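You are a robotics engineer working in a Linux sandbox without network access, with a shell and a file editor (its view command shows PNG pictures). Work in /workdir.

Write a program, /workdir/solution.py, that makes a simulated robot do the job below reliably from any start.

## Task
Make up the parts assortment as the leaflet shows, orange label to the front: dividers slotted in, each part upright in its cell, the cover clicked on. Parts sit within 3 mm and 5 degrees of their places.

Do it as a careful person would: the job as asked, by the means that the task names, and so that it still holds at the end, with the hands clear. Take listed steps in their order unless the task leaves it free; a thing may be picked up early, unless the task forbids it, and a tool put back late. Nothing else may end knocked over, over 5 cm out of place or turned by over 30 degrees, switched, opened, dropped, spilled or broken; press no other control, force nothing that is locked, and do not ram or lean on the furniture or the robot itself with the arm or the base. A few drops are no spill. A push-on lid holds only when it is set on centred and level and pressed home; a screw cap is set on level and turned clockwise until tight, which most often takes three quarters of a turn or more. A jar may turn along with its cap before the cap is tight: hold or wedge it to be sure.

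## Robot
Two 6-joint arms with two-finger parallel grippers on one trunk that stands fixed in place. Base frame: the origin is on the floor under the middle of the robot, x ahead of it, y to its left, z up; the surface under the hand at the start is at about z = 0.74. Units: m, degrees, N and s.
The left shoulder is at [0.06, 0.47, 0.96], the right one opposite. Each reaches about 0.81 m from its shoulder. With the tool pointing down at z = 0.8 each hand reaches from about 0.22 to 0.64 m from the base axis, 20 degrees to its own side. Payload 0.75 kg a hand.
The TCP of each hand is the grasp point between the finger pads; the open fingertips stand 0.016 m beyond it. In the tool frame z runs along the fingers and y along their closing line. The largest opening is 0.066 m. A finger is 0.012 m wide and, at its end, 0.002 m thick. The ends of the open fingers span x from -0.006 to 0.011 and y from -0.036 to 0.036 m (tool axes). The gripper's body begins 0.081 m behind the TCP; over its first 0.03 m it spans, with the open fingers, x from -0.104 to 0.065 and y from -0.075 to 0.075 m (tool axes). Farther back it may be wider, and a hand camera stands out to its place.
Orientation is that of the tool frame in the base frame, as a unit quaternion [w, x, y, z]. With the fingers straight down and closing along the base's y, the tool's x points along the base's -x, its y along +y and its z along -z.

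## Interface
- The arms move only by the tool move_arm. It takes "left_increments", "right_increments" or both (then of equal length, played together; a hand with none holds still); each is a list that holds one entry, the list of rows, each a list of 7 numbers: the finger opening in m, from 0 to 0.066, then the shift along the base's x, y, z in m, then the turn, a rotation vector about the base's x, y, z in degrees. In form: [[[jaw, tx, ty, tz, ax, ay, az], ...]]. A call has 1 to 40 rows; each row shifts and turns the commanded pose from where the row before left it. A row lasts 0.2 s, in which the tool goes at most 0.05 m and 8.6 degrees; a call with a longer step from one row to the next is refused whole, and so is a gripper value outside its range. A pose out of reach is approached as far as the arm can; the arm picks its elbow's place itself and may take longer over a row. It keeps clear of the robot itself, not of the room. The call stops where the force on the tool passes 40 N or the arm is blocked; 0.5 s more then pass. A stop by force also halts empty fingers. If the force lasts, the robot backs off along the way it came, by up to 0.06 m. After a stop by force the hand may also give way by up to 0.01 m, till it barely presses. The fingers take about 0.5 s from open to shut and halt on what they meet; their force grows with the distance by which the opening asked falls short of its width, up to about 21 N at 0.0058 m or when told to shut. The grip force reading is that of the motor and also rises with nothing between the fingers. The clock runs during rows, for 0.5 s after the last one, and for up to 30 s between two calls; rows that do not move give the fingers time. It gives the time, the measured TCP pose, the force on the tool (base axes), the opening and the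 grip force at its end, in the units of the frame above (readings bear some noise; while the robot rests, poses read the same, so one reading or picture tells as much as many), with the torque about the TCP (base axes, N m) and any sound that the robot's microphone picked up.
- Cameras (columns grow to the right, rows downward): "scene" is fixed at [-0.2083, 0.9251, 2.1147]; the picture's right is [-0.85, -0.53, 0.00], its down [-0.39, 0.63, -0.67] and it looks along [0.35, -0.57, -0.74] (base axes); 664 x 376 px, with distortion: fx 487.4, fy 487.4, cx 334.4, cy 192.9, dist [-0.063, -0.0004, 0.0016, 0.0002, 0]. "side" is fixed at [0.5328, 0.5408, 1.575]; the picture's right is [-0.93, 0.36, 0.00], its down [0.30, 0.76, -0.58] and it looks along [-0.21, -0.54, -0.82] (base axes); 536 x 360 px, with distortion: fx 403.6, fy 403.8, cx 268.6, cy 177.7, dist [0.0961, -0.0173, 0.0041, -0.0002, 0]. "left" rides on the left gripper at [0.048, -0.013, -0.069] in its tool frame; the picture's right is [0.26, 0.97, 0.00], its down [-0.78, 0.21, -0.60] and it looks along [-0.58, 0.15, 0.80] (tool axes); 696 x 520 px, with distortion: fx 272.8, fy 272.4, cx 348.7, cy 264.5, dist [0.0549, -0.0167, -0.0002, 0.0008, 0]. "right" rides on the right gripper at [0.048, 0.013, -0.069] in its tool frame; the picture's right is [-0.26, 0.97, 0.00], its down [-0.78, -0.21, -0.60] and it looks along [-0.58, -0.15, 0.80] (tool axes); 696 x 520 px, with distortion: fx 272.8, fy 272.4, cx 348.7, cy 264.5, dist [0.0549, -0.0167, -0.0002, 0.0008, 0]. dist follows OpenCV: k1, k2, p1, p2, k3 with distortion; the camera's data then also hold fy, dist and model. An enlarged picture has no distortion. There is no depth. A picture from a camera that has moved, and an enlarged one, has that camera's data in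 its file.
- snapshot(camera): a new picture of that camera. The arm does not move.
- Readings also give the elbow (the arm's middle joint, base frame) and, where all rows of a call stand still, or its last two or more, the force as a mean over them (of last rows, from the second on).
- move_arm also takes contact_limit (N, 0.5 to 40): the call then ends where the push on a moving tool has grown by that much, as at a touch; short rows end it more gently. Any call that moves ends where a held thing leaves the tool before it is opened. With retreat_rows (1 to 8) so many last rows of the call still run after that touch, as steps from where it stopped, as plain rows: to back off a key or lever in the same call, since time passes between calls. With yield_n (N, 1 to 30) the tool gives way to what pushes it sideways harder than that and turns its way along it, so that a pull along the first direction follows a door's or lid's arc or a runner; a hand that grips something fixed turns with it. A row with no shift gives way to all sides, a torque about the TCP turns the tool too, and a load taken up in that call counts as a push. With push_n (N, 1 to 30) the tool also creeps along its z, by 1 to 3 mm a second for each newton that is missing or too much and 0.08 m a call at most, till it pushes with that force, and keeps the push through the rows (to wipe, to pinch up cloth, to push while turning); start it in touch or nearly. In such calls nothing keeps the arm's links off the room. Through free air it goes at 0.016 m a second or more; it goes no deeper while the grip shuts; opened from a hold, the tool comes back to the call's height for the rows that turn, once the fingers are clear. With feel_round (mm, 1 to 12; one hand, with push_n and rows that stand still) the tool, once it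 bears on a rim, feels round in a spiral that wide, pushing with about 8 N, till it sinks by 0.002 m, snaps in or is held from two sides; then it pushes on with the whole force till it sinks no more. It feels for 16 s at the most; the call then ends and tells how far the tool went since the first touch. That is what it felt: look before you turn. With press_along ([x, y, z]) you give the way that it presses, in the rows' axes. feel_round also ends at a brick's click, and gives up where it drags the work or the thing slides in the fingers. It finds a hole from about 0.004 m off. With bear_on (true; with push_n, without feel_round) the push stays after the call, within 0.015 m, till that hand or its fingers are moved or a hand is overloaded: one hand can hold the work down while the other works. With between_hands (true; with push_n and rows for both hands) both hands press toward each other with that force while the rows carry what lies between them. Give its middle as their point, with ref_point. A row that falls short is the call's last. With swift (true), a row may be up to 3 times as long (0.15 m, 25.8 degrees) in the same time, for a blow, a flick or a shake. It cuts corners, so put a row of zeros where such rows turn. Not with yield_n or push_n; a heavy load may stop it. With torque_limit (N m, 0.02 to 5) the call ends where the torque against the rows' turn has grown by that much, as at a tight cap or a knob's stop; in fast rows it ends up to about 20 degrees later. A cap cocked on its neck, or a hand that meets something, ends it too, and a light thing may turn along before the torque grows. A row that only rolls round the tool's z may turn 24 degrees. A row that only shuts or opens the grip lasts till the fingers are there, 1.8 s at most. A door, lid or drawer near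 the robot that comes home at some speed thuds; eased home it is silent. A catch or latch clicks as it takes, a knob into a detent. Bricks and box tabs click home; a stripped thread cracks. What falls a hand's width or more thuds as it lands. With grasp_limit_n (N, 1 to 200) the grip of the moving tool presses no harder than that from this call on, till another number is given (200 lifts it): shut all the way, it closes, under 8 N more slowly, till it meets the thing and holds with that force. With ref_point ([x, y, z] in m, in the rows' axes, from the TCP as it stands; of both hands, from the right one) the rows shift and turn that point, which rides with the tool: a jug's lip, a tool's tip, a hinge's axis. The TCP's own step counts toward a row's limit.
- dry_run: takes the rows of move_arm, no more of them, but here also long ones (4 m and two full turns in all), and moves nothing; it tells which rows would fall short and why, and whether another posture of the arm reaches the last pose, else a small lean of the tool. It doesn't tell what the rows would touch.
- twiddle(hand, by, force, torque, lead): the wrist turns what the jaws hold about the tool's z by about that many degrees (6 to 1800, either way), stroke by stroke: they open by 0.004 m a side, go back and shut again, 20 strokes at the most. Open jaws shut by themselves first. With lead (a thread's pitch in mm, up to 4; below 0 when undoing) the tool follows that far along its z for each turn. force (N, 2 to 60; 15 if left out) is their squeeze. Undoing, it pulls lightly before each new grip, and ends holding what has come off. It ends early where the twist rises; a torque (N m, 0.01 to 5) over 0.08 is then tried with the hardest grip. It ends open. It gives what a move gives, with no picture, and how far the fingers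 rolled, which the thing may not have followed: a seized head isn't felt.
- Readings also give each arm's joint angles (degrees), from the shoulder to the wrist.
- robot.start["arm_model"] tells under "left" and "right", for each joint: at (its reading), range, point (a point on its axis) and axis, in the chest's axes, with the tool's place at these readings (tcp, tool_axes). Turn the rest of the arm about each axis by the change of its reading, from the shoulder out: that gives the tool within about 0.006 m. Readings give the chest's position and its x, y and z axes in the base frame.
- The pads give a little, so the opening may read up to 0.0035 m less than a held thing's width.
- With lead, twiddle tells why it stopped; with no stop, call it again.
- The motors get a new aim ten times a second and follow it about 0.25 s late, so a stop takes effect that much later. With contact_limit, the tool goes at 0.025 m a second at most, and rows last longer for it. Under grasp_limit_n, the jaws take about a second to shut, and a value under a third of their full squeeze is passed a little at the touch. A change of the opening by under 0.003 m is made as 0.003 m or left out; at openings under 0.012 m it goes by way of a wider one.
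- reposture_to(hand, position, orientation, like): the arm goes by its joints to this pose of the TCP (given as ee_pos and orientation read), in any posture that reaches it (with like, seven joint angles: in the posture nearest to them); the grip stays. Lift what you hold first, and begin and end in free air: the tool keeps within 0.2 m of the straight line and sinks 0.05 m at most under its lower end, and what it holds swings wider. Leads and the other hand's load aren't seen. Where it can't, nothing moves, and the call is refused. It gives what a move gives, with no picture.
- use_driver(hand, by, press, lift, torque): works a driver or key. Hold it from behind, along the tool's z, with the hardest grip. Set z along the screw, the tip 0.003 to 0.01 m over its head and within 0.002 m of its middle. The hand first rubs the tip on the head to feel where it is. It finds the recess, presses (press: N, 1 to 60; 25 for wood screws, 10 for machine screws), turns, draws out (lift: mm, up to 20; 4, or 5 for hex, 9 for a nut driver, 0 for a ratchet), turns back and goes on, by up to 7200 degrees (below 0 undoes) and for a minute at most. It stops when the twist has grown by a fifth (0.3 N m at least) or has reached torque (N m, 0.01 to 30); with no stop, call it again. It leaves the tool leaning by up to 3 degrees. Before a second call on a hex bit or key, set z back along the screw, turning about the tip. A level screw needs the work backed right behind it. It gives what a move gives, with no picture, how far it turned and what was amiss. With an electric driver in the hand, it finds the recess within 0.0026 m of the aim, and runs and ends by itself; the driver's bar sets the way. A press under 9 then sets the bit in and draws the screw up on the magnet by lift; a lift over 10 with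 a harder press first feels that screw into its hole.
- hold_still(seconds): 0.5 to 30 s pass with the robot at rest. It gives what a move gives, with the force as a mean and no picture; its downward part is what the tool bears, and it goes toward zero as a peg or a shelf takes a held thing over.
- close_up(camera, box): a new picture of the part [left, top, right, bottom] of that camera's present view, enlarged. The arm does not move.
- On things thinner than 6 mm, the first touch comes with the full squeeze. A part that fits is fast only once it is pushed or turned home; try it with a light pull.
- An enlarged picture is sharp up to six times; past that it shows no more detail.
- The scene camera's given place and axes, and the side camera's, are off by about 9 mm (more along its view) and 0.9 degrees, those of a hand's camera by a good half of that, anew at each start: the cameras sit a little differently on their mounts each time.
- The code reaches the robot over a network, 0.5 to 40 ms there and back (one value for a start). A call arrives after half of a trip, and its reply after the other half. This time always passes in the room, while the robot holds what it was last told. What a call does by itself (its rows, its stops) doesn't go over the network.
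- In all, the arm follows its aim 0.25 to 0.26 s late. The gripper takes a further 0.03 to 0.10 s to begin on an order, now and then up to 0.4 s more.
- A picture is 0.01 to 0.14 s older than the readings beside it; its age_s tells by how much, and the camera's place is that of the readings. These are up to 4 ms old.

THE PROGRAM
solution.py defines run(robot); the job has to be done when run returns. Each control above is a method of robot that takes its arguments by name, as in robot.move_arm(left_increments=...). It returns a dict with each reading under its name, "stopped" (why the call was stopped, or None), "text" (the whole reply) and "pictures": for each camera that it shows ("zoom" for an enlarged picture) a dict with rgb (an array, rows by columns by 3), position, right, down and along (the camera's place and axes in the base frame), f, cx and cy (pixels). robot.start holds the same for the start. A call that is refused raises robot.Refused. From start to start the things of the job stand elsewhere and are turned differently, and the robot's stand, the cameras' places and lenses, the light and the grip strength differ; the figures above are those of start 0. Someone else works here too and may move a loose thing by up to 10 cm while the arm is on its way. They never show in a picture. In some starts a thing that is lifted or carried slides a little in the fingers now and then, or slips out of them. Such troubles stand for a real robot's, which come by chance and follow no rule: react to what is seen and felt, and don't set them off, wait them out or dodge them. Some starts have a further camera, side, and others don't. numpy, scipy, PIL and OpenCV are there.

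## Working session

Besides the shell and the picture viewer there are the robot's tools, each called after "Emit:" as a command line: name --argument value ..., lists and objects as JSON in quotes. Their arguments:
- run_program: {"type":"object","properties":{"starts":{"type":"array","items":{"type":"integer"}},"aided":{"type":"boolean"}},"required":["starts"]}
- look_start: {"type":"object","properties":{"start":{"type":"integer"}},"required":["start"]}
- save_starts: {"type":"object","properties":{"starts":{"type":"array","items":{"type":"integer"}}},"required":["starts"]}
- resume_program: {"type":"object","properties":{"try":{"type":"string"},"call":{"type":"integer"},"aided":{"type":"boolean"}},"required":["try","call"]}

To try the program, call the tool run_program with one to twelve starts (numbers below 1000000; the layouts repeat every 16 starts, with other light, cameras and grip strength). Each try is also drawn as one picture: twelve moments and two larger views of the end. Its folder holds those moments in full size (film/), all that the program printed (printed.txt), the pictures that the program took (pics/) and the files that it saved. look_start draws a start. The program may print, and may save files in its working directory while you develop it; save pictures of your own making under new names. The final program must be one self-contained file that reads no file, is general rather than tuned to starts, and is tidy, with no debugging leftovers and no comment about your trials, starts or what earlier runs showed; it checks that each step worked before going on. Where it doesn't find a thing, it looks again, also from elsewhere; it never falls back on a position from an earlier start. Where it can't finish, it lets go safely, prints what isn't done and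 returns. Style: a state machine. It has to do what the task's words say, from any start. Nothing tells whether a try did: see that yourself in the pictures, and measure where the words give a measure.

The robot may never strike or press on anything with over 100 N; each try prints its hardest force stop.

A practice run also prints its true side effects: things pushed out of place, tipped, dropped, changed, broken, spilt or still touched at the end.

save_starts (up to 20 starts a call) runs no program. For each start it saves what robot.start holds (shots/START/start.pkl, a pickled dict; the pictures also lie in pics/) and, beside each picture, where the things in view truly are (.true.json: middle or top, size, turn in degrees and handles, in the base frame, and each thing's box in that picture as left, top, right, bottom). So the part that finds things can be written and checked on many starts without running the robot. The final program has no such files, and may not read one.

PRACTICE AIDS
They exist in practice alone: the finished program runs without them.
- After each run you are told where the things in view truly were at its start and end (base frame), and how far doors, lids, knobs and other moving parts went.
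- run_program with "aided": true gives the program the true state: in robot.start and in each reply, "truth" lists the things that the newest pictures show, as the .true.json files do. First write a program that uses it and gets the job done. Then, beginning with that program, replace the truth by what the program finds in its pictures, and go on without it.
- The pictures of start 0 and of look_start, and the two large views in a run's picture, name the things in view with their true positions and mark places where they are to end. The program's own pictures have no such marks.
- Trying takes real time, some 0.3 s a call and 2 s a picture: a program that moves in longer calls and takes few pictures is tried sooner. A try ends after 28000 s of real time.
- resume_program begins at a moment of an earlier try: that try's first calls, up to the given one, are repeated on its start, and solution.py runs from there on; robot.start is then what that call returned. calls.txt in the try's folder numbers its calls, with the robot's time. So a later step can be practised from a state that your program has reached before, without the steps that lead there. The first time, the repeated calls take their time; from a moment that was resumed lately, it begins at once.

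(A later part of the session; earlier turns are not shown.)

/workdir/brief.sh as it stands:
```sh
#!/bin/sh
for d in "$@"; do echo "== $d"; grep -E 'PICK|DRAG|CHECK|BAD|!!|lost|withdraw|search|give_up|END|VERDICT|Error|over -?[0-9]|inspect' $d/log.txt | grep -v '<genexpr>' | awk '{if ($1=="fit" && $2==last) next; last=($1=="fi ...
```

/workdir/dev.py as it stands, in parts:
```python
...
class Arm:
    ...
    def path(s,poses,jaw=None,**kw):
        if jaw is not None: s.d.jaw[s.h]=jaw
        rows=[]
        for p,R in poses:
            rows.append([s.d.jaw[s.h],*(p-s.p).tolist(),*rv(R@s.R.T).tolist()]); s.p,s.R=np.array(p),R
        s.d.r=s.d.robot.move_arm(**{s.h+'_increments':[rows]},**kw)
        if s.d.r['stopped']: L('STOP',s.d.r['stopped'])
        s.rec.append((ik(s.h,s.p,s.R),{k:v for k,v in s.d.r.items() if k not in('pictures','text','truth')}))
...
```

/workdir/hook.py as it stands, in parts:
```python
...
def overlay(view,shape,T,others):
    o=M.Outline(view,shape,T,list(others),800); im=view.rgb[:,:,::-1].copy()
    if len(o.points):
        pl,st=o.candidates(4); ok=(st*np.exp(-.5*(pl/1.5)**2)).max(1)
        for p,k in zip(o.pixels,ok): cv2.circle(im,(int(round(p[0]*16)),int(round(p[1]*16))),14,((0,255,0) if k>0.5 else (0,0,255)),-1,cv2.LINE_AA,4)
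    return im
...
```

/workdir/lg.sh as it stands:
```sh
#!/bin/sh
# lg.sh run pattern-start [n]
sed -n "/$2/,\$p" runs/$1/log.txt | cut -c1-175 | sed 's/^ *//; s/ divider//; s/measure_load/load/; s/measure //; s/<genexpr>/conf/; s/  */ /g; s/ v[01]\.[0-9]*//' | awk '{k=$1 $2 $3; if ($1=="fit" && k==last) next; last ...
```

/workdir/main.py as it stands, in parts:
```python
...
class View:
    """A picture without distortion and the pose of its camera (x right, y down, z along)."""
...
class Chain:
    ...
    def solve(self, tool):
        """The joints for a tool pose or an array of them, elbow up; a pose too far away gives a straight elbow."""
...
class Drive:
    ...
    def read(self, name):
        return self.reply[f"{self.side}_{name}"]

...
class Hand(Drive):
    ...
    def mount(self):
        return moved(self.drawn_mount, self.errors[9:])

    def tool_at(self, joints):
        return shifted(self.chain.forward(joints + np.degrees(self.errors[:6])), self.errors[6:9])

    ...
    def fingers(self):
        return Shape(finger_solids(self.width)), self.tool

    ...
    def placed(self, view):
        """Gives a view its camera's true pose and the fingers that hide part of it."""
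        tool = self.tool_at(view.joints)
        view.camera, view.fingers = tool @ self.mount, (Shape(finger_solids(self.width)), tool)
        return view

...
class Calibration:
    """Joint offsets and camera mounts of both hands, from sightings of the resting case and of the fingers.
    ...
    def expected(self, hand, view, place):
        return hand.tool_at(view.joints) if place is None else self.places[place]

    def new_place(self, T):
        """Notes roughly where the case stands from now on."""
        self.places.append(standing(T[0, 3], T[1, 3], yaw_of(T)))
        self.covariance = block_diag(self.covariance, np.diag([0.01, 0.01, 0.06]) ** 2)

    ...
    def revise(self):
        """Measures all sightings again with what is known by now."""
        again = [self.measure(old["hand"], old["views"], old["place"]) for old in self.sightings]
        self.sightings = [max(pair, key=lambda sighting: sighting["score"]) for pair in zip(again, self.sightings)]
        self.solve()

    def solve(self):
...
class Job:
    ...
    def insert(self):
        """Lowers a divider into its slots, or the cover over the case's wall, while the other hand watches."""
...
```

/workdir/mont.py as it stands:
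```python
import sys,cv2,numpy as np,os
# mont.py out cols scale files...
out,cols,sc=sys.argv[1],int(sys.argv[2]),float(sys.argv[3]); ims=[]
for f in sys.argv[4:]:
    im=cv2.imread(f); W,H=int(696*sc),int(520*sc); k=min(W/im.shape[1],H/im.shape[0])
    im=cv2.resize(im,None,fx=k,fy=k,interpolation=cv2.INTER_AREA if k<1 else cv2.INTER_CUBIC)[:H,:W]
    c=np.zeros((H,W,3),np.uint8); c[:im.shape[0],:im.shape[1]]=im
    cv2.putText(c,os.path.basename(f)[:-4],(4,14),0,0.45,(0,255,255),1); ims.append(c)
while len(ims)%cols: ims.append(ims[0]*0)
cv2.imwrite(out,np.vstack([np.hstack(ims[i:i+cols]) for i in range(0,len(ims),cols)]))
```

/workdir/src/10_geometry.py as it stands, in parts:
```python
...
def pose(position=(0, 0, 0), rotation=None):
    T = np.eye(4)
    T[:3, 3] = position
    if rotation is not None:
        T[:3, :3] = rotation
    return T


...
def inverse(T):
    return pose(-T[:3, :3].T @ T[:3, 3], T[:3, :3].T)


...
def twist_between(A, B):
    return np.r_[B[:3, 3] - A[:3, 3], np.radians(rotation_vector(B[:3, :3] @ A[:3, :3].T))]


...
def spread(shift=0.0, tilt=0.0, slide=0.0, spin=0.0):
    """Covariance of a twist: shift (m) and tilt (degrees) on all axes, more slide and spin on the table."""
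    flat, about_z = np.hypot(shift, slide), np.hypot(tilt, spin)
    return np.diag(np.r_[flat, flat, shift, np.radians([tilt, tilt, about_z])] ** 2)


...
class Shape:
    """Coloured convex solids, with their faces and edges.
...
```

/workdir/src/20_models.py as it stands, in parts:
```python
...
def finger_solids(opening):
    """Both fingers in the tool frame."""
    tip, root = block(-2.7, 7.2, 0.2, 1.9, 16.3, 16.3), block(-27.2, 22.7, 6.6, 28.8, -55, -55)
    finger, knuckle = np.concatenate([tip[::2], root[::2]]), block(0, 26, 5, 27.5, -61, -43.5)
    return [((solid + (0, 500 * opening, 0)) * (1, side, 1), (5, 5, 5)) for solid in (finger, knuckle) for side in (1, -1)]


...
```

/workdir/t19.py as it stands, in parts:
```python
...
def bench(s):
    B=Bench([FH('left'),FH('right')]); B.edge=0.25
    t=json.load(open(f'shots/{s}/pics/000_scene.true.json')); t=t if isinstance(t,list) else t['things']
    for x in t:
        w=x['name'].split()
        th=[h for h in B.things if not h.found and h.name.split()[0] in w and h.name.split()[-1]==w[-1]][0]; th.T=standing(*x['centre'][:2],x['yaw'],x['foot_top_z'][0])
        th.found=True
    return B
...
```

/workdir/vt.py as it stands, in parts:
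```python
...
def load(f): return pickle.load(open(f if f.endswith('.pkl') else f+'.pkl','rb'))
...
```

Emit:
run_program --starts '[3,4,7,9,10,13]' --aided true

```text
start 3: the program ran to its end; ended at 634 s after 391 calls; force stops 0; side effects: none; picture: runs/036_start3/film.png
truly, at the start (base frame, m): grey assortment case middle [0.421, -0.034, 0.752], turned -95.0 degrees; long white divider middle [0.29, -0.276, 0.754], turned -76.0 degrees; long white divider middle [0.322, -0.268, 0.754], turned -76.0 degrees; short orange divider middle [0.354, -0.26, 0.754], turned -76.0 degrees; short orange divider middle [0.386, -0.252, 0.754], turned -76.0 degrees; silver capacitor middle [0.381, 0.392, 0.763], turned 3.0 degrees; red wire spool middle [0.578, -0.032, 0.758], turned -172.0 degrees; yellow transformer middle [0.488, 0.132, 0.759], turned 91.0 degrees; green pilot lamp middle [0.328, 0.25, 0.761], turned 145.0 degrees; copper choke middle [0.513, 0.205, 0.758], turned 143.0 degrees; pink capacitor middle [0.596, 0.298, 0.761], turned 21.0 degrees; gold heat sink middle [0.243, 0.169, 0.757], turned -65.0 degrees; cream rheostat middle [0.349, 0.131, 0.763], turned -31.0 degrees; fluted black knob middle [0.588, 0.101, 0.757], turned -110.0 degrees; clear cover middle [0.531, -0.252, 0.775], turned -96.0 degrees; divider stand middle [0.338, -0.264, 0.745], turned -76.0 degrees
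truly, at the end (base frame, m): grey assortment case middle [0.344, 0.006, 0.752], turned -90.0 degrees; long white divider middle [0.369, 0.006, 0.754], turned -90.0 degrees; long white divider middle [0.318, 0.006, 0.754], turned -90.0 degrees; short orange divider middle [0.344, -0.021, 0.754], turned 180.0 degrees; short orange divider middle [0.344, 0.033, 0.754], turned 180.0 degrees; silver capacitor middle [0.506, 0.466, 0.758], turned 100.0 degrees; red wire spool middle [0.473, 0.152, 0.758], turned -139.0 degrees; yellow transformer middle [0.397, -0.05, 0.771], turned 78.0 degrees; green pilot lamp middle [0.291, 0.014, 0.761], turned 92.0 degrees; copper choke middle [0.413, 0.334, 0.758], turned 151.0 degrees; pink capacitor middle [0.346, 0.013, 0.76], turned 99.0 degrees; gold heat sink middle [0.26, 0.145, 0.757], turned -18.0 degrees; cream rheostat middle [0.358, 0.244, 0.763], turned -20.0 degrees; fluted black knob middle [0.497, 0.233, 0.758], turned -154.0 degrees; clear cover middle [0.531, -0.252, 0.775], turned -96.0 degrees; divider stand middle [0.34, -0.264, 0.745], turned -76.0 degrees

start 4: the program ran to its end; ended at 815 s after 526 calls; force stops 0; side effects: none; picture: runs/036_start4/film.png
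truly, at the start (base frame, m): grey assortment case middle [0.561, -0.028, 0.752], turned -95.0 degrees; long white divider middle [0.329, -0.282, 0.754], turned -105.0 degrees; long white divider middle [0.361, -0.291, 0.754], turned -105.0 degrees; short orange divider middle [0.392, -0.3, 0.754], turned -105.0 degrees; short orange divider middle [0.424, -0.308, 0.754], turned -105.0 degrees; silver capacitor middle [0.341, 0.046, 0.763], turned 165.0 degrees; red wire spool middle [0.423, -0.055, 0.758], turned -176.0 degrees; yellow transformer middle [0.455, 0.188, 0.759], turned 171.0 degrees; green pilot lamp middle [0.376, 0.381, 0.761], turned 96.0 degrees; copper choke middle [0.305, -0.145, 0.758], turned 133.0 degrees; pink capacitor middle [0.517, 0.128, 0.761], turned -72.0 degrees; gold heat sink middle [0.378, 0.272, 0.757], turned -98.0 degrees; cream rheostat middle [0.492, 0.297, 0.763], turned 97.0 degrees; fluted black knob middle [0.374, 0.135, 0.757], turned -171.0 degrees; clear cover middle [0.546, -0.336, 0.775], turned -90.0 degrees; divider stand middle [0.376, -0.295, 0.745], turned -105.0 degrees
truly, at the end (base frame, m): grey assortment case middle [0.342, -0.009, 0.752], turned -91.0 degrees; long white divider middle [0.368, -0.01, 0.754], turned -91.0 degrees; long white divider middle [0.317, -0.009, 0.754], turned -91.0 degrees; short orange divider middle [0.342, -0.037, 0.754], turned 179.0 degrees; short orange divider middle [0.343, 0.018, 0.754], turned 179.0 degrees; silver capacitor middle [0.344, 0.4, 0.758], turned -67.0 degrees; red wire spool middle [0.42, 0.454, 0.759], turned -93.0 degrees; yellow transformer middle [0.387, -0.036, 0.783], turned 130.0 degrees; green pilot lamp middle [0.294, 0.001, 0.765],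 turned 55.0 degrees; copper choke middle [0.535, 0.034, 0.758], turned 157.0 degrees; pink capacitor middle [0.348, 0.048, 0.764], turned -92.0 degrees; gold heat sink middle [0.438, 0.322, 0.757], turned -65.0 degrees; cream rheostat middle [0.571, 0.314, 0.763], turned 96.0 degrees; fluted black knob middle [0.356, 0.23, 0.758], turned -128.0 degrees; clear cover middle [0.546, -0.336, 0.775], turned -90.0 degrees; divider stand middle [0.373, -0.295, 0.745], turned -105.0 degrees

start 7: the program ran to its end; ended at 722 s after 468 calls; force stops 0; side effects: none; picture: runs/036_start7/film.png
truly, at the start (base frame, m): grey assortment case middle [0.545, 0.047, 0.752], turned -90.0 degrees; long white divider middle [0.391, -0.224, 0.754], turned -86.0 degrees; long white divider middle [0.423, -0.222, 0.754], turned -86.0 degrees; short orange divider middle [0.456, -0.219, 0.754], turned -86.0 degrees; short orange divider middle [0.489, -0.217, 0.754], turned -86.0 degrees; silver capacitor middle [0.745, 0.364, 0.763], turned -167.0 degrees; red wire spool middle [0.533, 0.354, 0.758], turned 142.0 degrees; yellow transformer middle [0.568, 0.195, 0.759], turned 143.0 degrees; green pilot lamp middle [0.505, 0.286, 0.761], turned 154.0 degrees; copper choke middle [0.393, -0.084, 0.758], turned -32.0 degrees; pink capacitor middle [0.348, 0.077, 0.761], turned -39.0 degrees; gold heat sink middle [0.399, 0.364, 0.757], turned 89.0 degrees; cream rheostat middle [0.386, 0.236, 0.763], turned 43.0 degrees; fluted black knob middle [0.648, 0.393, 0.757], turned -162.0 degrees; clear cover middle [0.639, -0.249, 0.775], turned -156.0 degrees; divider stand middle [0.44, -0.22, 0.745], turned -86.0 degrees
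truly, at the end (base frame, m): grey assortment case middle [0.394, -0.01, 0.752], turned -90.0 degrees; long white divider middle [0.42, -0.01, 0.754], turned -90.0 degrees; long white divider middle [0.368, -0.01, 0.754], turned -90.0 degrees; short orange divider middle [0.394, -0.038, 0.754], turned 180.0 degrees; short orange divider middle [0.394, 0.018, 0.754], turned -180.0 degrees; silver capacitor middle [0.563, 0.444, 0.758], turned -51.0 degrees; red wire spool middle [0.471, 0.359, 0.759], turned 52.0 degrees; yellow transformer middle [0.381, -0.047, 0.783], turned 174.0 degrees; green pilot lamp middle [0.343, -0.002, 0.765], turned 108.0 degrees; copper choke middle [0.397, 0.306, 0.758], turned -54.0 degrees; pink capacitor middle [0.394, 0.045, 0.761], turned -93.0 degrees; gold heat sink middle [0.4, 0.45, 0.757], turned 116.0 degrees; cream rheostat middle [0.416, 0.181, 0.763], turned 28.0 degrees; fluted black knob middle [0.473, 0.289, 0.757], turned -179.0 degrees; clear cover middle [0.639, -0.249, 0.775], turned -156.0 degrees; divider stand middle [0.431, -0.222, 0.745], turned -86.0 degrees

start 9: the program ran to its end; ended at 834 s after 546 calls; force stops 0; side effects: none; picture: runs/036_start9/film.png
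truly, at the start (base frame, m): grey assortment case middle [0.536, -0.085, 0.752], turned 104.0 degrees; long white divider middle [0.323, -0.349, 0.754], turned -63.0 degrees; long white divider middle [0.353, -0.334, 0.754], turned -63.0 degrees; short orange divider middle [0.382, -0.319, 0.754], turned -63.0 degrees; short orange divider middle [0.412, -0.304, 0.754], turned -63.0 degrees; silver capacitor middle [0.398, 0.136, 0.763], turned -128.0 degrees; red wire spool middle [0.331, 0.163, 0.758], turned -117.0 degrees; yellow transformer middle [0.541, 0.393, 0.759], turned 138.0 degrees; green pilot lamp middle [0.59, 0.236, 0.761], turned -65.0 degrees; copper choke middle [0.594, 0.168, 0.758], turned 55.0 degrees; pink capacitor middle [0.54, 0.07, 0.761], turned 9.0 degrees; gold heat sink middle [0.305, 0.093, 0.757], turned 100.0 degrees; cream rheostat middle [0.468, 0.347, 0.763], turned -23.0 degrees; fluted black knob middle [0.423, 0.226, 0.757], turned 36.0 degrees; clear cover middle [0.562, -0.33, 0.775], turned -89.0 degrees; divider stand middle [0.368, -0.326, 0.745], turned -63.0 degrees
truly, at the end (base frame, m): grey assortment case middle [0.34, 0.003, 0.752], turned -89.0 degrees; long white divider middle [0.366, 0.003, 0.754], turned -89.0 degrees; long white divider middle [0.315, 0.003, 0.754], turned -89.0 degrees; short orange divider middle [0.341, -0.025, 0.754], turned 1.0 degrees; short orange divider middle [0.34, 0.031, 0.754], turned 1.0 degrees; silver capacitor middle [0.491, 0.459, 0.758], turned -130.0 degrees; red wire spool middle [0.39, 0.004, 0.762], turned -117.0 degrees; yellow transformer middle [0.393, -0.05, 0.763], turned 91.0 degrees; green pilot lamp middle [0.392, 0.319, 0.757], turned -116.0 degrees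; copper choke middle [0.401, 0.436, 0.758], turned 115.0 degrees; pink capacitor middle [0.479, 0.361, 0.757], turned 20.0 degrees; gold heat sink middle [0.316, -0.001, 0.781], turned 63.0 degrees; cream rheostat middle [0.286, -0.055, 0.762], turned 12.0 degrees; fluted black knob middle [0.398, 0.24, 0.757], turned 44.0 degrees; clear cover middle [0.562, -0.33, 0.775], turned -89.0 degrees; divider stand middle [0.365, -0.327, 0.745], turned -63.0 degrees

start 10: the program ran to its end; ended at 1005 s after 650 calls; force stops 0; side effects: none; picture: runs/036_start10/film.png
truly, at the start (base frame, m): grey assortment case middle [0.45, -0.103, 0.752], turned -86.0 degrees; long white divider middle [0.32, -0.349, 0.754], turned -73.0 degrees; long white divider middle [0.352, -0.339, 0.754], turned -73.0 degrees; short orange divider middle [0.383, -0.329, 0.754], turned -73.0 degrees; short orange divider middle [0.415, -0.32, 0.754], turned -73.0 degrees; silver capacitor middle [0.486, 0.128, 0.763], turned -64.0 degrees; red wire spool middle [0.311, 0.24, 0.758], turned 133.0 degrees; yellow transformer middle [0.567, 0.036, 0.759], turned -22.0 degrees; green pilot lamp middle [0.444, 0.037, 0.761], turned -52.0 degrees; copper choke middle [0.392, 0.374, 0.758], turned 10.0 degrees; pink capacitor middle [0.418, 0.157, 0.761], turned -98.0 degrees; gold heat sink middle [0.316, 0.02, 0.757], turned -146.0 degrees; cream rheostat middle [0.491, 0.237, 0.763], turned 61.0 degrees; fluted black knob middle [0.621, 0.246, 0.757], turned 24.0 degrees; clear cover middle [0.538, -0.313, 0.775], turned -89.0 degrees; divider stand middle [0.368, -0.334, 0.745], turned -73.0 degrees
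truly, at the end (base frame, m): grey assortment case middle [0.282, 0.002, 0.752], turned -13.0 degrees; long white divider middle [0.289, 0.026, 0.754], turned -14.0 degrees; long white divider middle [0.276, -0.023, 0.754], turned -13.0 degrees; short orange divider middle [0.302, -0.003, 0.764], turned -98.0 degrees; short orange divider middle [0.255, 0.008, 0.754], turned -104.0 degrees; silver capacitor middle [0.379, 0.298, 0.758], turned -155.0 degrees; red wire spool middle [0.459, 0.222, 0.758], turned 145.0 degrees; yellow transformer middle [0.332, 0.04, 0.763], turned -26.0 degrees; green pilot lamp middle [0.265, -0.051, 0.761], turned 71.0 degrees; copper choke middle [0.329, 0.417, 0.758], turned 23.0 degrees; pink capacitor middle [0.238, 0.015, 0.76], turned 166.0 degrees; gold heat sink middle [0.506, 0.363, 0.757], turned -64.0 degrees; cream rheostat middle [0.41, 0.455, 0.763], turned 90.0 degrees; fluted black knob middle [0.541, 0.454, 0.758], turned 87.0 degrees; clear cover middle [0.538, -0.313, 0.775], turned -89.0 degrees; divider stand middle [0.365, -0.335, 0.745], turned -74.0 degrees
Stopped because the yellow transformer would not go into its place.
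Not done: yellow transformer, red spool, silver capacitor, pink capacitor, copper choke, green lamp, gold heat sink, cream rheostat, black knob, cover

start 13: the program ran to its end; ended at 687 s after 452 calls; force stops 0; side effects: lot rheostat on the floor; picture: runs/036_start13/film.png
truly, at the start (base frame, m): grey assortment case middle [0.43, -0.055, 0.752], turned -136.0 degrees; long white divider middle [0.309, -0.276, 0.754], turned -102.0 degrees; long white divider middle [0.341, -0.283, 0.754], turned -102.0 degrees; short orange divider middle [0.373, -0.289, 0.754], turned -102.0 degrees; short orange divider middle [0.406, -0.296, 0.754], turned -102.0 degrees; silver capacitor middle [0.401, 0.336, 0.763], turned 60.0 degrees; red wire spool middle [0.533, 0.118, 0.758], turned 69.0 degrees; yellow transformer middle [0.614, 0.0, 0.759], turned -157.0 degrees; green pilot lamp middle [0.403, 0.201, 0.761], turned 46.0 degrees; copper choke middle [0.351, 0.265, 0.758], turned -80.0 degrees; pink capacitor middle [0.543, 0.219, 0.761], turned 164.0 degrees; gold heat sink middle [0.421, 0.108, 0.757], turned 122.0 degrees; cream rheostat middle [0.503, 0.294, 0.763], turned -52.0 degrees; fluted black knob middle [0.612, 0.125, 0.757], turned 161.0 degrees; clear cover middle [0.543, -0.35, 0.775], turned -1.0 degrees; divider stand middle [0.357, -0.286, 0.745], turned -102.0 degrees
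truly, at the end (base frame, m): grey assortment case middle [0.342, -0.028, 0.752], turned -91.0 degrees; long white divider middle [0.368, -0.029, 0.754], turned -91.0 degrees; long white divider middle [0.317, -0.028, 0.754], turned -91.0 degrees; short orange divider middle [0.342, -0.056, 0.754], turned 179.0 degrees; short orange divider middle [0.343, -0.001, 0.754], turned 178.0 degrees; silver capacitor middle [0.399, 0.336, 0.763], turned 56.0 degrees; red wire spool middle [0.393, -0.029, 0.762], turned 52.0 degrees; yellow transformer middle [0.392, -0.085, 0.763], turned -91.0 degrees; green pilot lamp middle [0.435, 0.443, 0.757], turned 82.0 degrees; copper choke middle [0.307, 0.176, 0.758], turned -95.0 degrees; pink capacitor middle [0.498, 0.282, 0.761], turned 179.0 degrees; gold heat sink middle [0.292, -0.029, 0.769], turned 18.0 degrees; cream rheostat middle [0.214, -0.155, 0.019], turned -66.0 degrees; fluted black knob middle [0.403, 0.167, 0.757], turned 106.0 degrees; clear cover middle [0.543, -0.35, 0.775], turned -1.0 degrees; divider stand middle [0.354, -0.286, 0.745], turned -102.0 degrees
```

```bash
cd /workdir; sh brief.sh runs/036_start10 | cut -c1-2500; grep -h DROP runs/036_start3/log.txt | head -2 | cut -c1-700
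```

```text
== runs/036_start10
search 56 t93| P69 green l p14 c0.5| P88 gold l p0 c0.1|DRAG 105 case right p0 c-7.7| P119 white r p0 c2.4|o20.6|o17.2|o11.3|ok 0.,0.| P173 white r p0 c1.9|o12.0|ok 0.,0.| P202 orange r p0 c1.9|o11.7|ok 0.,0.| P236 orange r p1 c2.5|o20.2|o13.1|o8.6|ok 0.,0.| P293 yellow l p35 c5.2| P314 yellow l p27 c4.3| P330 yellow l p21 c4.2|fit 355 case e0.11 c0.45 n580|NO [0. 0. 0. 0. 0. 0.]|search 355 t551|fit 361 yellow transformer e0.28 c0.48 n296|NO [ 0. -0. 0. 0. 0. 0.]|search 361 t564|NO [ 2.4 6.5 -0.9 -0.1 -0.2 -1.2]|fit 383 yellow transformer e0.30 c0.50 n272|NO [ 0.4 -1.1 -0.1 -0.3 0.1 -0.7]|search 383 t602|NO [ 3.2 6.4 -1. -0.3 0. -0.1]|NO [ 1.7 4.5 -0.9 -0.8 0.4 -0.6]|fit 422 yellow transformer e0.38 c0.50 n322|NO [ 0.5 -0.4 -0.2 -0. -0.1 -0.3]|search 422 t672|NO [ 2.6 6.3 -1.3 -0.4 -0.1 -0.2]|fit 444 yellow transformer e0.31 c0.50 n269|NO [ 0.3 -0.5 0. -0.3 0.1 -0.3]|search 444 t712|NO [ 1.4 7. -1.3 -0.6 0.3 -0.4]|give_up 462 t739|END 647 calls 226 fits 978s real 80s cpu the yellow transformer would not go into its place|VERDICT FAIL 16 case [0.282, 0.002, 0.752] -13.0 long:1.5 long:0.3 BAD short:6.9/5/10/t0 short:0.3 BAD silver:272.2/38/-10/t90 BAD red:237.5/0/-4/t0 BAD yellow:15.1/-13/0/t0 BAD green:74.9/0/-8/t87 BAD copper:417.7/0/-4/t0 BAD pink:100.8/-1/-7/t90 BAD gold:492.2/-51/-4/t0 BAD cream:521.7/0/-4/t0 BAD fluted:557.9/0/-16/t97 BAD clear:405.9/-76/-12/t0|
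DROP copper choke False (419.9 327.4 69.8 y7.8 t43.7) [{'name': 'copper choke', 'centre': [0.413, 0.334, 0.758], 'size': [0.035, 0.035, 0.036], 'yaw': 151.0, 'tilt': 0, 'foot_top_z': [0.74, 0.776]}]
DROP green lamp True (279.7 12.6 37.0 y-15.6 t0.7) [{'name': 'green pilot lamp', 'centre': [0.291, -0.001, 0.761], 'size': [0.034, 0.034, 0.043], 'yaw': 104.0, 'tilt': 87, 'foot_top_z': [0.739, 0.783]}]
```

View /workdir/runs/036_start10/film.png

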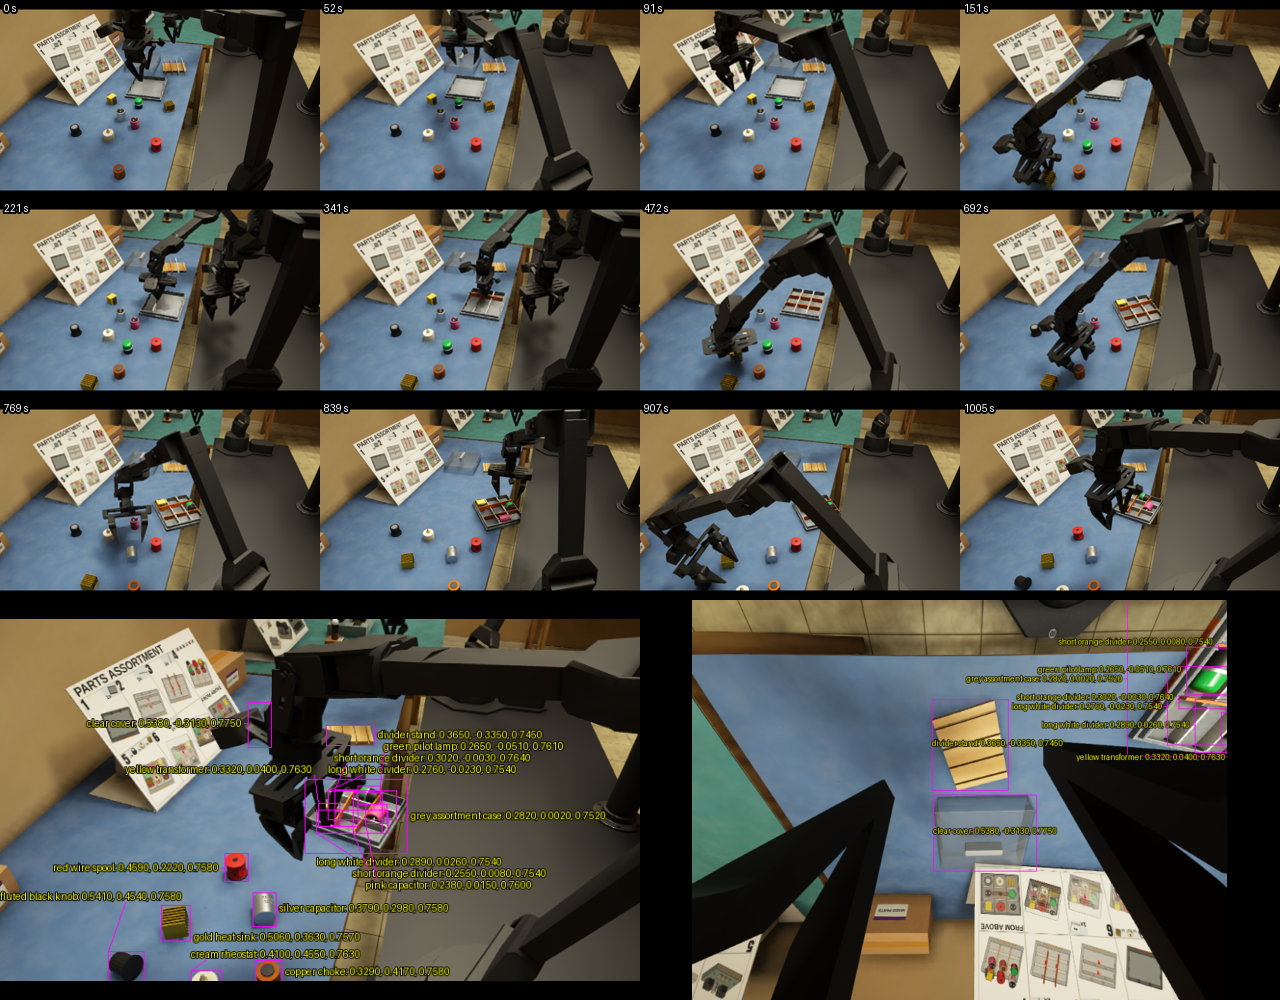

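```bash
cd /workdir && sh lg.sh 036_start10 'PICK 293' 75 | cut -c1-165; sed -n '335,358p' runs/036_start10/calls.txt | tr '\n' ';'
```

```text
PICK 293 t458 yellow transformer left pitch 35 cost 5.2 (570.8 35.8 -4.0 y158.3 t0.6) -> (394.3 -63.5 3.5 y90.7 t0.2)
fit 296 yellow transformer e0.85 c0.73 n314 OK (573.5 31.8 1.5 y157.6 t1.0) d [ 2.67 -3.99 1.53 -0.98 -0.15 -0.72]
fit 298 yellow transformer e0.68 c0.75 n269 OK (573.7 32.0 1.9 y156.7 t0.9) d [ 0.19 0.25 1.95 -0.86 -0.37 -0.85]
settle 302 False [3.4 1.9 5.1|-0.7] [1.8 0.2 6.6|0.0] [1.7 0.2 6.4|0.0] [-0.4 -2.3 6.4|0.1] [1.3 -1.9 4.3|-0.2]
jaw 303 0.0 -> 35.4 moved [-0.22 -1.17 0.95]
settle 305 True [0.0 0.0 35.0|0.0] [2.8 -1.8 6.3|0.0] [0.4 -1.3 2.4|0.4]
fit 306 load yellow transformer e0.68 c0.63 n311 OK (572.8 33.4 34.6 y156.5 t0.8) d [-0.52 -0.35 0.07 -0.32 -0.05 0.14]
carry 306 t473
fit 308 load yellow transformer e0.80 c0.52 n297 OK (495.2 342.9 20.9 y89.6 t2.0) d [-0.69 1.44 0.24 0.13 -0.27 -0.15]
line 310 None miss [-0.11 -0.04 -1.21 -0.32 0.18 -0.08] F [0.5, 1.4, 1.2] w 0.0354
relax 311 moved [-0.2 -0.19 -0.2 ]
jaw 312 49.4 -> 49.4 moved [-0.2 0.29 -0.09]
fit 314 yellow transformer e0.85 c0.57 n301 OK (488.8 340.6 -1.8 y90.8 t0.8) d [ 0.81 0.55 -1.78 0.71 -0.41 0.78]
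PICK 314 t484 yellow transformer left pitch 27 cost 4.3 (488.8 340.6 -1.8 y90.8 t0.8) -> (394.3 -63.5 3.5 y90.7 t0.2)
fit 316 yellow transformer e0.87 c0.64 n282 OK (489.4 340.2 -2.5 y90.7 t0.8) d [ 0.57 -0.36 -2.54 0.56 -0.58 -0.1 ]
fit 318 yellow transformer e0.76 c0.67 n288 OK (488.9 339.8 -2.3 y90.5 t0.7) d [-0.48 -0.41 -2.25 0.25 -0.66 -0.17]
settle 319 True [-2.1 0.3 -1.8|-0.4] [1.2 -0.3 0.6|0.2]
jaw 320 0.0 -> 35.4 moved [ 0.5 -0.34 0.41]
settle 321 True [0.0 0.0 35.0|0.0] [0.7 -1.3 2.5|0.3]
fit 322 load yellow transformer e0.78 c0.57 n293 OK (486.6 341.5 30.7 y89.6 t1.6) d [-0.84 0.19 0.49 0.4 -0.64 -0.54]
carry 322 t492
fit 324 load yellow transformer e0.76 c0.51 n305 OK (489.2 340.5 15.7 y120.4 t0.2) d [ 0.68 0.28 0.26 0.09 0.09 -0.27]
line 326 None miss [ 0.6 0.19 -1.01 0.04 0.06 0.1 ] F [-5.3, 0.6, 4.6] w 0.0354
relax 327 moved [ 0.02 0.06 -0.09]
jaw 328 49.4 -> 49.4 moved [ 0.67 -1.11 0.58]
fit 330 yellow transformer e0.91 c0.51 n280 OK (488.1 339.8 -1.8 y120.1 t0.6) d [ 0.14 -0.2 -1.8 0.51 -0.36 0.14]
PICK 330 t503 yellow transformer left pitch 21 cost 4.2 (488.1 339.8 -1.8 y120.1 t0.6) -> (394.3 -63.5 3.5 y90.7 t0.2)
fit 332 yellow transformer e0.93 c0.60 n272 OK (488.2 339.2 -2.8 y120.0 t0.7) d [ 0.04 -0.61 -2.76 0.27 -0.61 -0.14]
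fit 334 yellow transformer e0.90 c0.66 n295 OK (487.8 339.3 -2.5 y119.9 t0.8) d [-0.43 0.09 -2.55 0.49 -0.67 -0.05]
settle 336 True [-1.7 1.7 -0.6|-0.3] [-3.0 0.3 -1.3|-0.1] [-0.6 0.1 -1.1|-0.0]
jaw 337 0.0 -> 35.4 moved [0.29 0.32 0.01]
settle 338 True [0.0 0.0 35.0|0.0] [2.6 0.1 2.8|0.2]
fit 339 load yellow transformer e0.81 c0.48 n308 OK (484.9 339.8 29.4 y119.7 t0.7) d [-0.7 0.17 -0.25 0.22 0.03 -0.06]
carry 339 t512
fit 341 load yellow transformer e0.79 c0.53 n303 OK (390.3 -65.5 33.6 y90.4 t0.3) d [-0.03 -0.1 0.35 -0.24 -0.24 0.15]
fit 342 case e0.87 c0.59 n532 OK (337.5 -11.0 -2.0 y-89.3 t0.4) d [-5.15 -1.87 -1.97 -0.22 -0.31 -0.06]
lower 342 t519
settle 342 True [-1.6 0.1 -4.0|0.3]
fit 344 case e0.82 c0.53 n457 OK (337.2 -10.7 -1.8 y-89.2 t0.5) d [-0.29 0.32 -1.84 -0.25 -0.43 0.08]
fit 345 load yellow transformer e0.77 c0.30 n252 OK (390.1 -64.0 3.1 y91.1 t0.1) d [-0.52 0.3 0.25 0.13 0.22 0.16]
trim 351 True [-1.2 -1.0 1.5] [-0.8 -0.9 1.4] [-0.7 -0.9 1.4] [2.1 0.6 0.9] [1.5 0.5 1.1] [0.3 -1.3 1.3] [-0.5 0.1 1.5]
release 351 t532
jaw 352 44.4 -> 39.6 moved [-0.71 0.17 0.17]
fit 355 case e0.11 c0.45 n580 BAD (339.6 -20.5 0.4 y-90.3 t0.0) d [ 2.46 -9.75 0.38 0.01 -0.04 -1.03]
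CHECK yellow transformer False [0. 0. 0. 0. 0. 0.]
search 355 t551
fit 358 conf case e0.73 c0.67 n647 OK (293.9 70.9 -5.1 y123.1 t0.3) d [-21.09 20.93 -5.13 -0.3 -0.08 3.08]
fit 360 case e0.68 c0.75 n593 OK (294.7 71.4 -5.2 y-56.9 t0.1) d [ 0.78 0.51 -5.23 -0.07 -0.1 0.03]
fit 361 yellow transformer e0.28 c0.48 n296 BAD (372.8 54.4 -1.0 y122.4 t0.5) d [ 5.35 1.21 0.09 0.48 0.31 -0.71]
CHECK yellow transformer False [ 0. -0. 0. 0. 0. 0.]
search 361 t564
fit 363 case e0.76 c0.79 n704 OK (295.9 71.6 -4.6 y-56.9 t0.2) d [ 1.18 0.12 -4.62 -0.2 -0.05 0. ]
fit 364 yellow transformer e0.76 c0.72 n286 OK (371.0 60.2 -1.2 y122.0 t0.1) d [ 2.39 6.87 -0.66 0.17 -0.07 -1.11]
fit 366 case e0.69 c0.73 n626 OK (294.7 71.5 -5.0 y-56.9 t0.2) d [-1.21 -0.02 -5.05 -0.12 -0.14 0.01]
fit 367 yellow transformer e0.86 c0.75 n266 OK (369.8 59.8 -1.7 y122.0 t0.4) d [ 0.03 -0.38 -0.25 -0.27 -0.1 -0.05]
CHECK yellow transformer False [ 2.4 6.5 -0.9 -0.1 -0.2 -1.2]
ADJUST 367 t572 yellow transformer left pitch 22 cost 3.0 (369.8 59.8 -1.7 y122.0 t0.4) -> (367.4 53.4 -0.8 y123.1 t0.2)
fit 369 case e0.62 c0.61 n551 OK (295.7 68.8 -1.6 y-56.5 t0.7) d [ 1. -2.71 -1.6 -0.56 -0.39 0.35]
fit 370 yellow transformer e0.76 c0.49 n251 OK (371.4 56.4 2.1 y121.6 t1.1) d [ 0.47 -1.18 -0.09 -0.34 0.14 -0.69]
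settle 371 True [0.0 1.1 0.7|0.1]
jaw 372 0.0 -> 38.3 moved [0.43 0.22 0.21]
trim 378 True [-0.4 -8.5 2.6] [-1.1 -0.3 0.7] [-0.9 0.6 0.6] [1.0 -1.0 1.2] [1.0 -0.1 1.0] [0.2 0.7 0.6]
release 378 t596
jaw 379 47.2 -> 47.2 moved [0.86 0.69 0.2 ]
fit 382 case e0.67 c0.76 n622 OK (290.8 63.3 -5.0 y-56.7 t0.3) d [-4.89 -5.59 -4.99 0.13 -0.32 -0.19]
fit 383 yellow transformer e0.30 c0.50 n272 BAD (369.8 45.7 -0.7 y122.8 t0.3) d [ 5.82 1.6 0.02 -0.07 0.14 0.26]
CHECK yellow transformer False [ 0.4 -1.1 -0.1 -0.3 0.1 -0.7]
search 383 t602
fit 385 case e0.74 c0.80 n713 OK (291.1 63.7 -4.7 y-56.6 t0.2) d [ 0.33 0.46 -4.65 -0.09 -0.17 0.08]
fit 386 yellow transformer e0.74 c0.70 n288 OK (367.4 51.7 -1.2 y123.2 t0.2) d [ 3.05 7. -0.74 0.22 -0.06 0.57]
fit 388 case e0.66 c0.73 n631 OK (290.6 63.2 -4.9 y-56.7 t0.3) d [-0.48 -0.56 -4.88 0.12 -0.29 -0.03]
fit 389 yellow transformer e0.88 c0.76 n249 OK (366.6 51.6 -1.6 y123.2 t0.3) d [-0.29 0.5 -0.28 -0.17 -0.08 -0.01]
CHECK yellow transformer False [ 3.2 6.4 -1. -0.3 0. -0.1]
ADJUST 389 t610 yellow transformer left pitch 21 cost 3.0 (366.6 51.6 -1.6 y123.2 t0.3) -> (363.4 45.2 -0.5 y123.3 t0.3)
fit 391 case e0.60 c0.61 n546 OK (291.7 60.1 -1.0 y-56.5 t0.3) d [ 1.11 -3.07 -0.96 -0.16 -0.29 0.16]
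335 484.8 s move_arm;336 486.1 s move_arm;337 487.5 s move_arm;338 489.0 s move_arm;339 489.1 s close_up;340 493.8 s move_arm;341 493.8 s close_up;342 494.3 s snapshot;343 496.0 s move_arm;344 496.1 s snapshot;345 496.4 s close_up;346 498.3 s move_arm;347 499.6 s move_arm;348 501.0 s move_arm;349 502.3 s move_arm;350 503.6 s move_arm;351 505.0 s move_arm;352 510.9 s move_arm;353 512.7 s move_arm;354 520.3 s move_arm;355 520.3 s snapshot;356 523.6 s move_arm;357 523.6 s snapshot;358 524.3 s close_up;
```

```bash
cd /workdir && D=runs/036_start10; grep -E '  cal ' $D/log.txt | cut -c1-220; python3 mont.py my/m.png 2 0.85 $D/dbg/339_yellow.jpg $D/dbg/344_case.jpg $D/dbg/345_yellow.jpg $D/dbg/355_case.jpg
```

```text
  cal left [ 0.14 -0.28  0.57 -1.47 -2.68 -1.18] [-5.1   8.56  7.29] [ 0.32 -5.58 -3.07 -0.64  0.97 -0.77] [0.86, 0.91, 0.83, 0.85, 0.87, 0.84, 0.9]
  cal right [-0.96 -0.19  0.41  4.42  0.12  2.05] [ 5.1  -8.56  3.1 ] [-3.9  -1.91  6.48  0.15 -0.24 -0.36] [0.86, 0.98, 0.86, 0.83, 0.86, 0.83, 0.8, 0.83]
```

View /workdir/my/m.png

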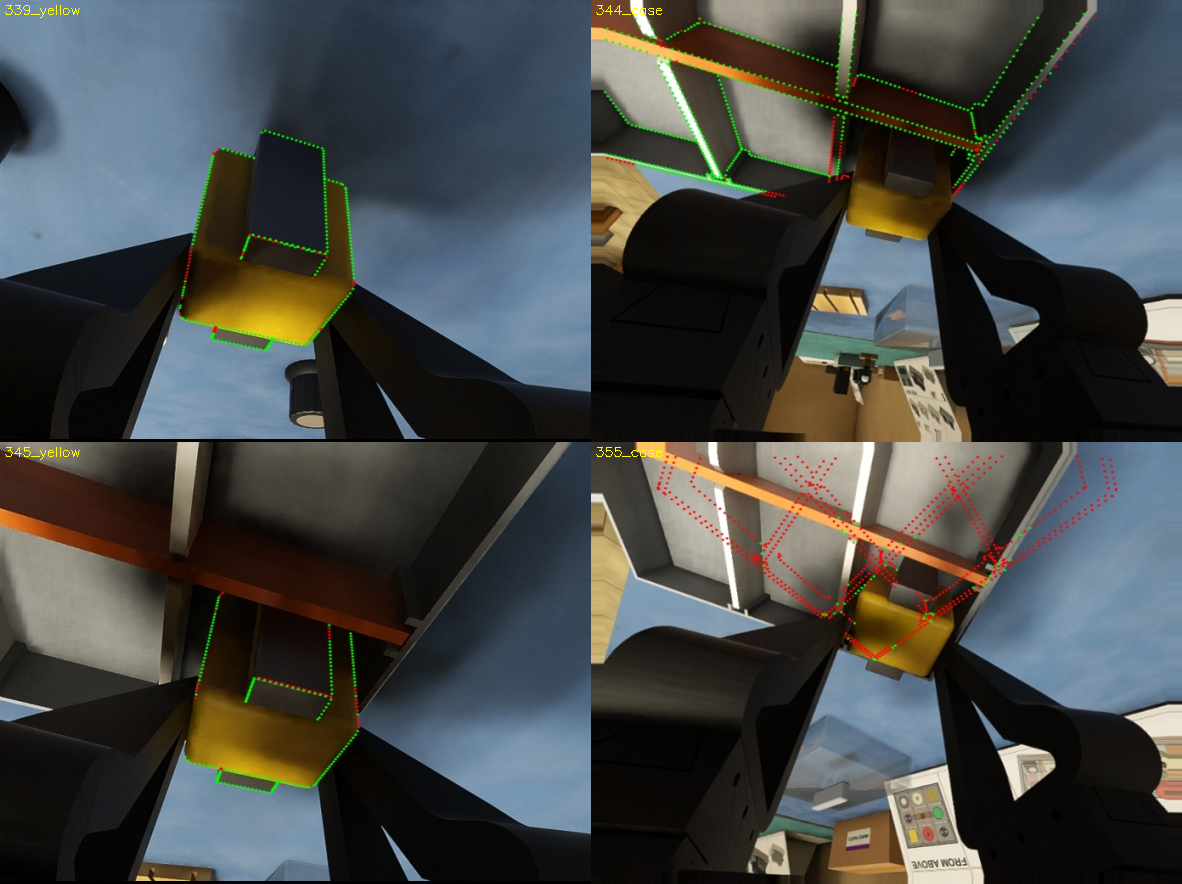

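```bash
cd /workdir && D=runs/036_start10; ls $D/pics | grep png | head -24 | tr '\n' ' '; head -40 $D/calls.txt | awk '{printf "%s:%s ",$1,$4}'; cat $D/pics/$(ls $D/pics | grep zoom.json | head -1) | tr -d ' \n' | cut -c1-600; cat > t41.py <<'E'
import pickle,zlib,sys,numpy as np,main as M,cv2,json,glob,os
os.chdir('/tmp'); sys.path.insert(0,'/workdir'); import hook; os.chdir('/workdir')
D='runs/036_start10'
d=pickle.load(open(D+'/dbg/355_case.pkl','rb')); v=M.View(d); sh=M.Shape(M.finger_solids(d['width']))
print(d['width'])
a=hook.overlay(v,sh,d['tool'],[])
f=M.Fit([v],sh,d['tool'],M.spread(0.003,0.4)); print(f.score,M.twist_between(M.pose(),M.inverse(d['tool'])@f.T)*hook.K)
cv2.imwrite('my/m.png',np.hstack([a,hook.overlay(v,sh,f.T,[])]))
E
python3 t41.py
```

```text
000_left.png 000_right.png 000_scene.png 000_side.png 006_right.png 007_zoom.png 010_right.png 012_right.png 015_right.png 017_right.png 020_right.png 022_right.png 023_zoom.png 028_left.png 030_left.png 033_left.png 035_left.png 038_left.png 040_left.png 043_left.png 044_left.png 045_zoom.png 046_zoom.png 047_zoom.png 1:reposture_to 2:reposture_to 3:move_arm 4:move_arm 5:snapshot 6:close_up 7:move_arm 8:snapshot 9:move_arm 10:snapshot 11:move_arm 12:snapshot 13:move_arm 14:snapshot 15:move_arm 16:snapshot 17:move_arm 18:snapshot 19:close_up 20:move_arm 21:move_arm 22:snapshot 23:move_arm 24:snapshot 25:move_arm 26:snapshot 27:move_arm 28:snapshot 29:move_arm 30:snapshot 31:move_arm 32:snapshot 33:move_arm 34:snapshot 35:snapshot 36:close_up 37:close_up 38:close_up 39:close_up 40:close_up {"position":[0.2415,-0.109,1.0691],"right":[-0.1768,0.9842,0.0082],"down":[0.785,0.1359,0.6043],"along":[0.5936,0.1133,-0.7967],"f":625.0,"cx":321.3,"cy":333.3,"age_s":0.022}
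0.0426
0.6125049308770409 [-0.76 -2.04  3.79 -0.3  -0.06 -1.23]
```

View /workdir/my/m.png

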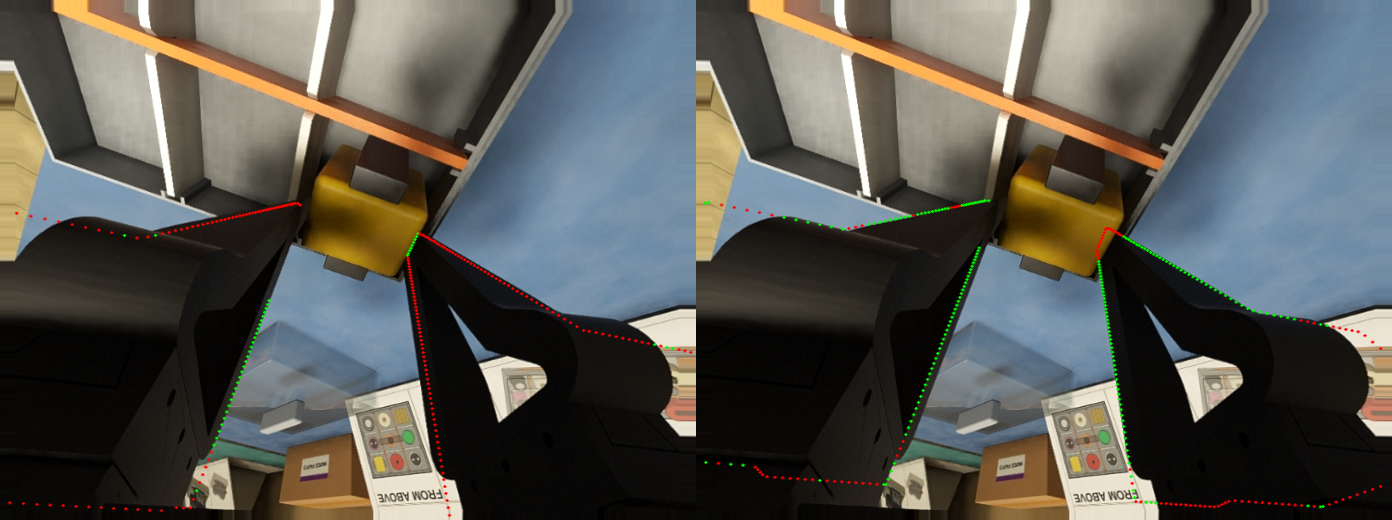

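```bash
cd /workdir && cat > t42.py <<'E'
"""replay the calibration of a run from its pictures"""
import pickle,zlib,sys,numpy as np,main as M,cv2,json,glob,os
os.chdir('/tmp'); sys.path.insert(0,'/workdir'); import hook; os.chdir('/workdir')
from PIL import Image
def load(f,h):
    d=json.load(open(f[:-4]+'.json')); d['rgb']=np.array(Image.open(f).convert('RGB')); v=M.View(d); v.joints=h.chain.solve(v.camera@M.inverse(h.drawn_mount)); return v
def setup(D):
    job=pickle.loads(zlib.decompress(open(sorted(glob.glob(D+'/state/*.z'))[0],'rb').read()))
    ps=[p for p in sorted(glob.glob(D+'/pics/*.png')) if '/000_' not in p]; z=[i for i,p in enumerate(ps) if 'zoom' in p][:2]
    L,R=job.hands; n=[len(l.split('[')[-1].split(','))-1 for l in open(D+'/log.txt') if l.startswith('  cal')]
    return job,[(R,ps[z[0]],[p for p in ps[z[0]-1:z[1]] if 'right' in p]),(L,ps[z[1]],ps[z[1]+1:z[1]+1+n[0]])]
def calibrate(job,sets):
    cal=M.Calibration(job.hands); cal.new_place(job.bench.case.T)
    for h in job.hands: h.errors=np.zeros(15); h.reply=dict(h.reply); h.reply[h.side+'_grip_width']=0.0659
    for h,f,cs in sets:
        if h.side=='right': cal.add(h,[load(cs[0],h)],0,0.6); cs=cs[1:]
        cal.add(h,[load(f,h)],None,0.4)
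        for c in cs: cal.add(h,[load(c,h)],0,0.6)
    cal.revise(); return cal
def report(cal):
    for s in cal.sightings:
        h,v=s['hand'],s['views'][0]; seen=h.tool_at(v.joints)@h.mount@s['seen']; E=cal.expected(h,v,s['place']); miss=M.twist_between(seen,E)
        print(h.side,s['place'],'%.2f'%s['score'],miss*hook.K,'chi %.1f'%(miss@s['weight']@miss),'sd',np.sqrt(np.diag(np.linalg.inv(s['weight'])))*hook.K if s['place'] is None else '')
    for h in cal.hands: print(h.side,np.degrees(h.errors[:6]),h.errors[6:9]*1e3,h.errors[9:]*hook.K)
if __name__=='__main__':
    job,sets=setup('runs/'+sys.argv[1]); cal=calibrate(job,sets); report(cal)
    ims=[]
    for s in cal.sightings:
        if s['place'] is None:
            v=s['hand'].placed(s['views'][0]); ims.append(np.hstack([hook.overlay(v,v.fingers[0],T,[]) for T in (v.fingers[1],v.camera@s['seen'])]))
    cv2.imwrite('my/m.png',np.vstack(ims))
E
python3 t42.py 036_start10
```

```text
right 0 0.87 [-0.34 -0.15  1.02 -0.31  0.74 -0.15] chi 4.2 sd 
right None 0.98 [ 0.16  0.01 -0.16 -0.04  0.07  0.03] chi 0.5 sd [0.4  0.41 0.41 0.21 0.22 0.14]
right 0 0.87 [-0.09 -0.13  0.2  -0.23  0.3  -0.06] chi 0.6 sd 
right 0 0.85 [ 0.23  0.2  -0.31 -0.07  0.16  0.06] chi 1.2 sd 
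right 0 0.86 [-0.35  0.15 -0.11 -0.04 -0.05 -0.03] chi 1.0 sd 
right 0 0.82 [-0.12 -0.33  0.03  0.1  -0.   -0.  ] chi 0.7 sd 
right 0 0.81 [ 0.18 -0.01  0.18  0.16  0.    0.03] chi 0.7 sd 
right 0 0.83 [-0.1   0.13 -0.01  0.11  0.04  0.02] chi 0.2 sd 
left None 0.87 [ 1.51 -2.84 -3.2  -0.17 -0.55  0.89] chi 131.3 sd [0.4  0.4  0.44 0.19 0.2  0.16]
left 0 0.92 [-0.32  0.51  1.57  0.82  0.7   0.13] chi 4.7 sd 
left 0 0.83 [ 1.58  1.13  0.75  0.35  0.48 -0.25] chi 21.8 sd 
left 0 0.85 [-0.49  0.16  0.13  0.18  0.15  0.06] chi 1.5 sd 
left 0 0.88 [-0.8  -0.33  0.31  0.45  0.05  0.19] chi 4.0 sd 
left 0 0.84 [-0.36 -0.12  0.19  0.17  0.19  0.03] chi 1.3 sd 
left 0 0.89 [0.13 0.24 0.25 0.12 0.09 0.01] chi 0.6 sd 
left [ 0.18 -0.28  0.54 -1.47 -2.65 -1.15] [-5.08  8.38  7.2 ] [ 0.33 -5.51 -3.11 -0.64  0.98 -0.76]
right [-1.   -0.12  0.3   4.42  0.17  2.06] [ 5.08 -8.38  3.36] [-3.97 -1.93  6.59  0.14 -0.22 -0.36]
```

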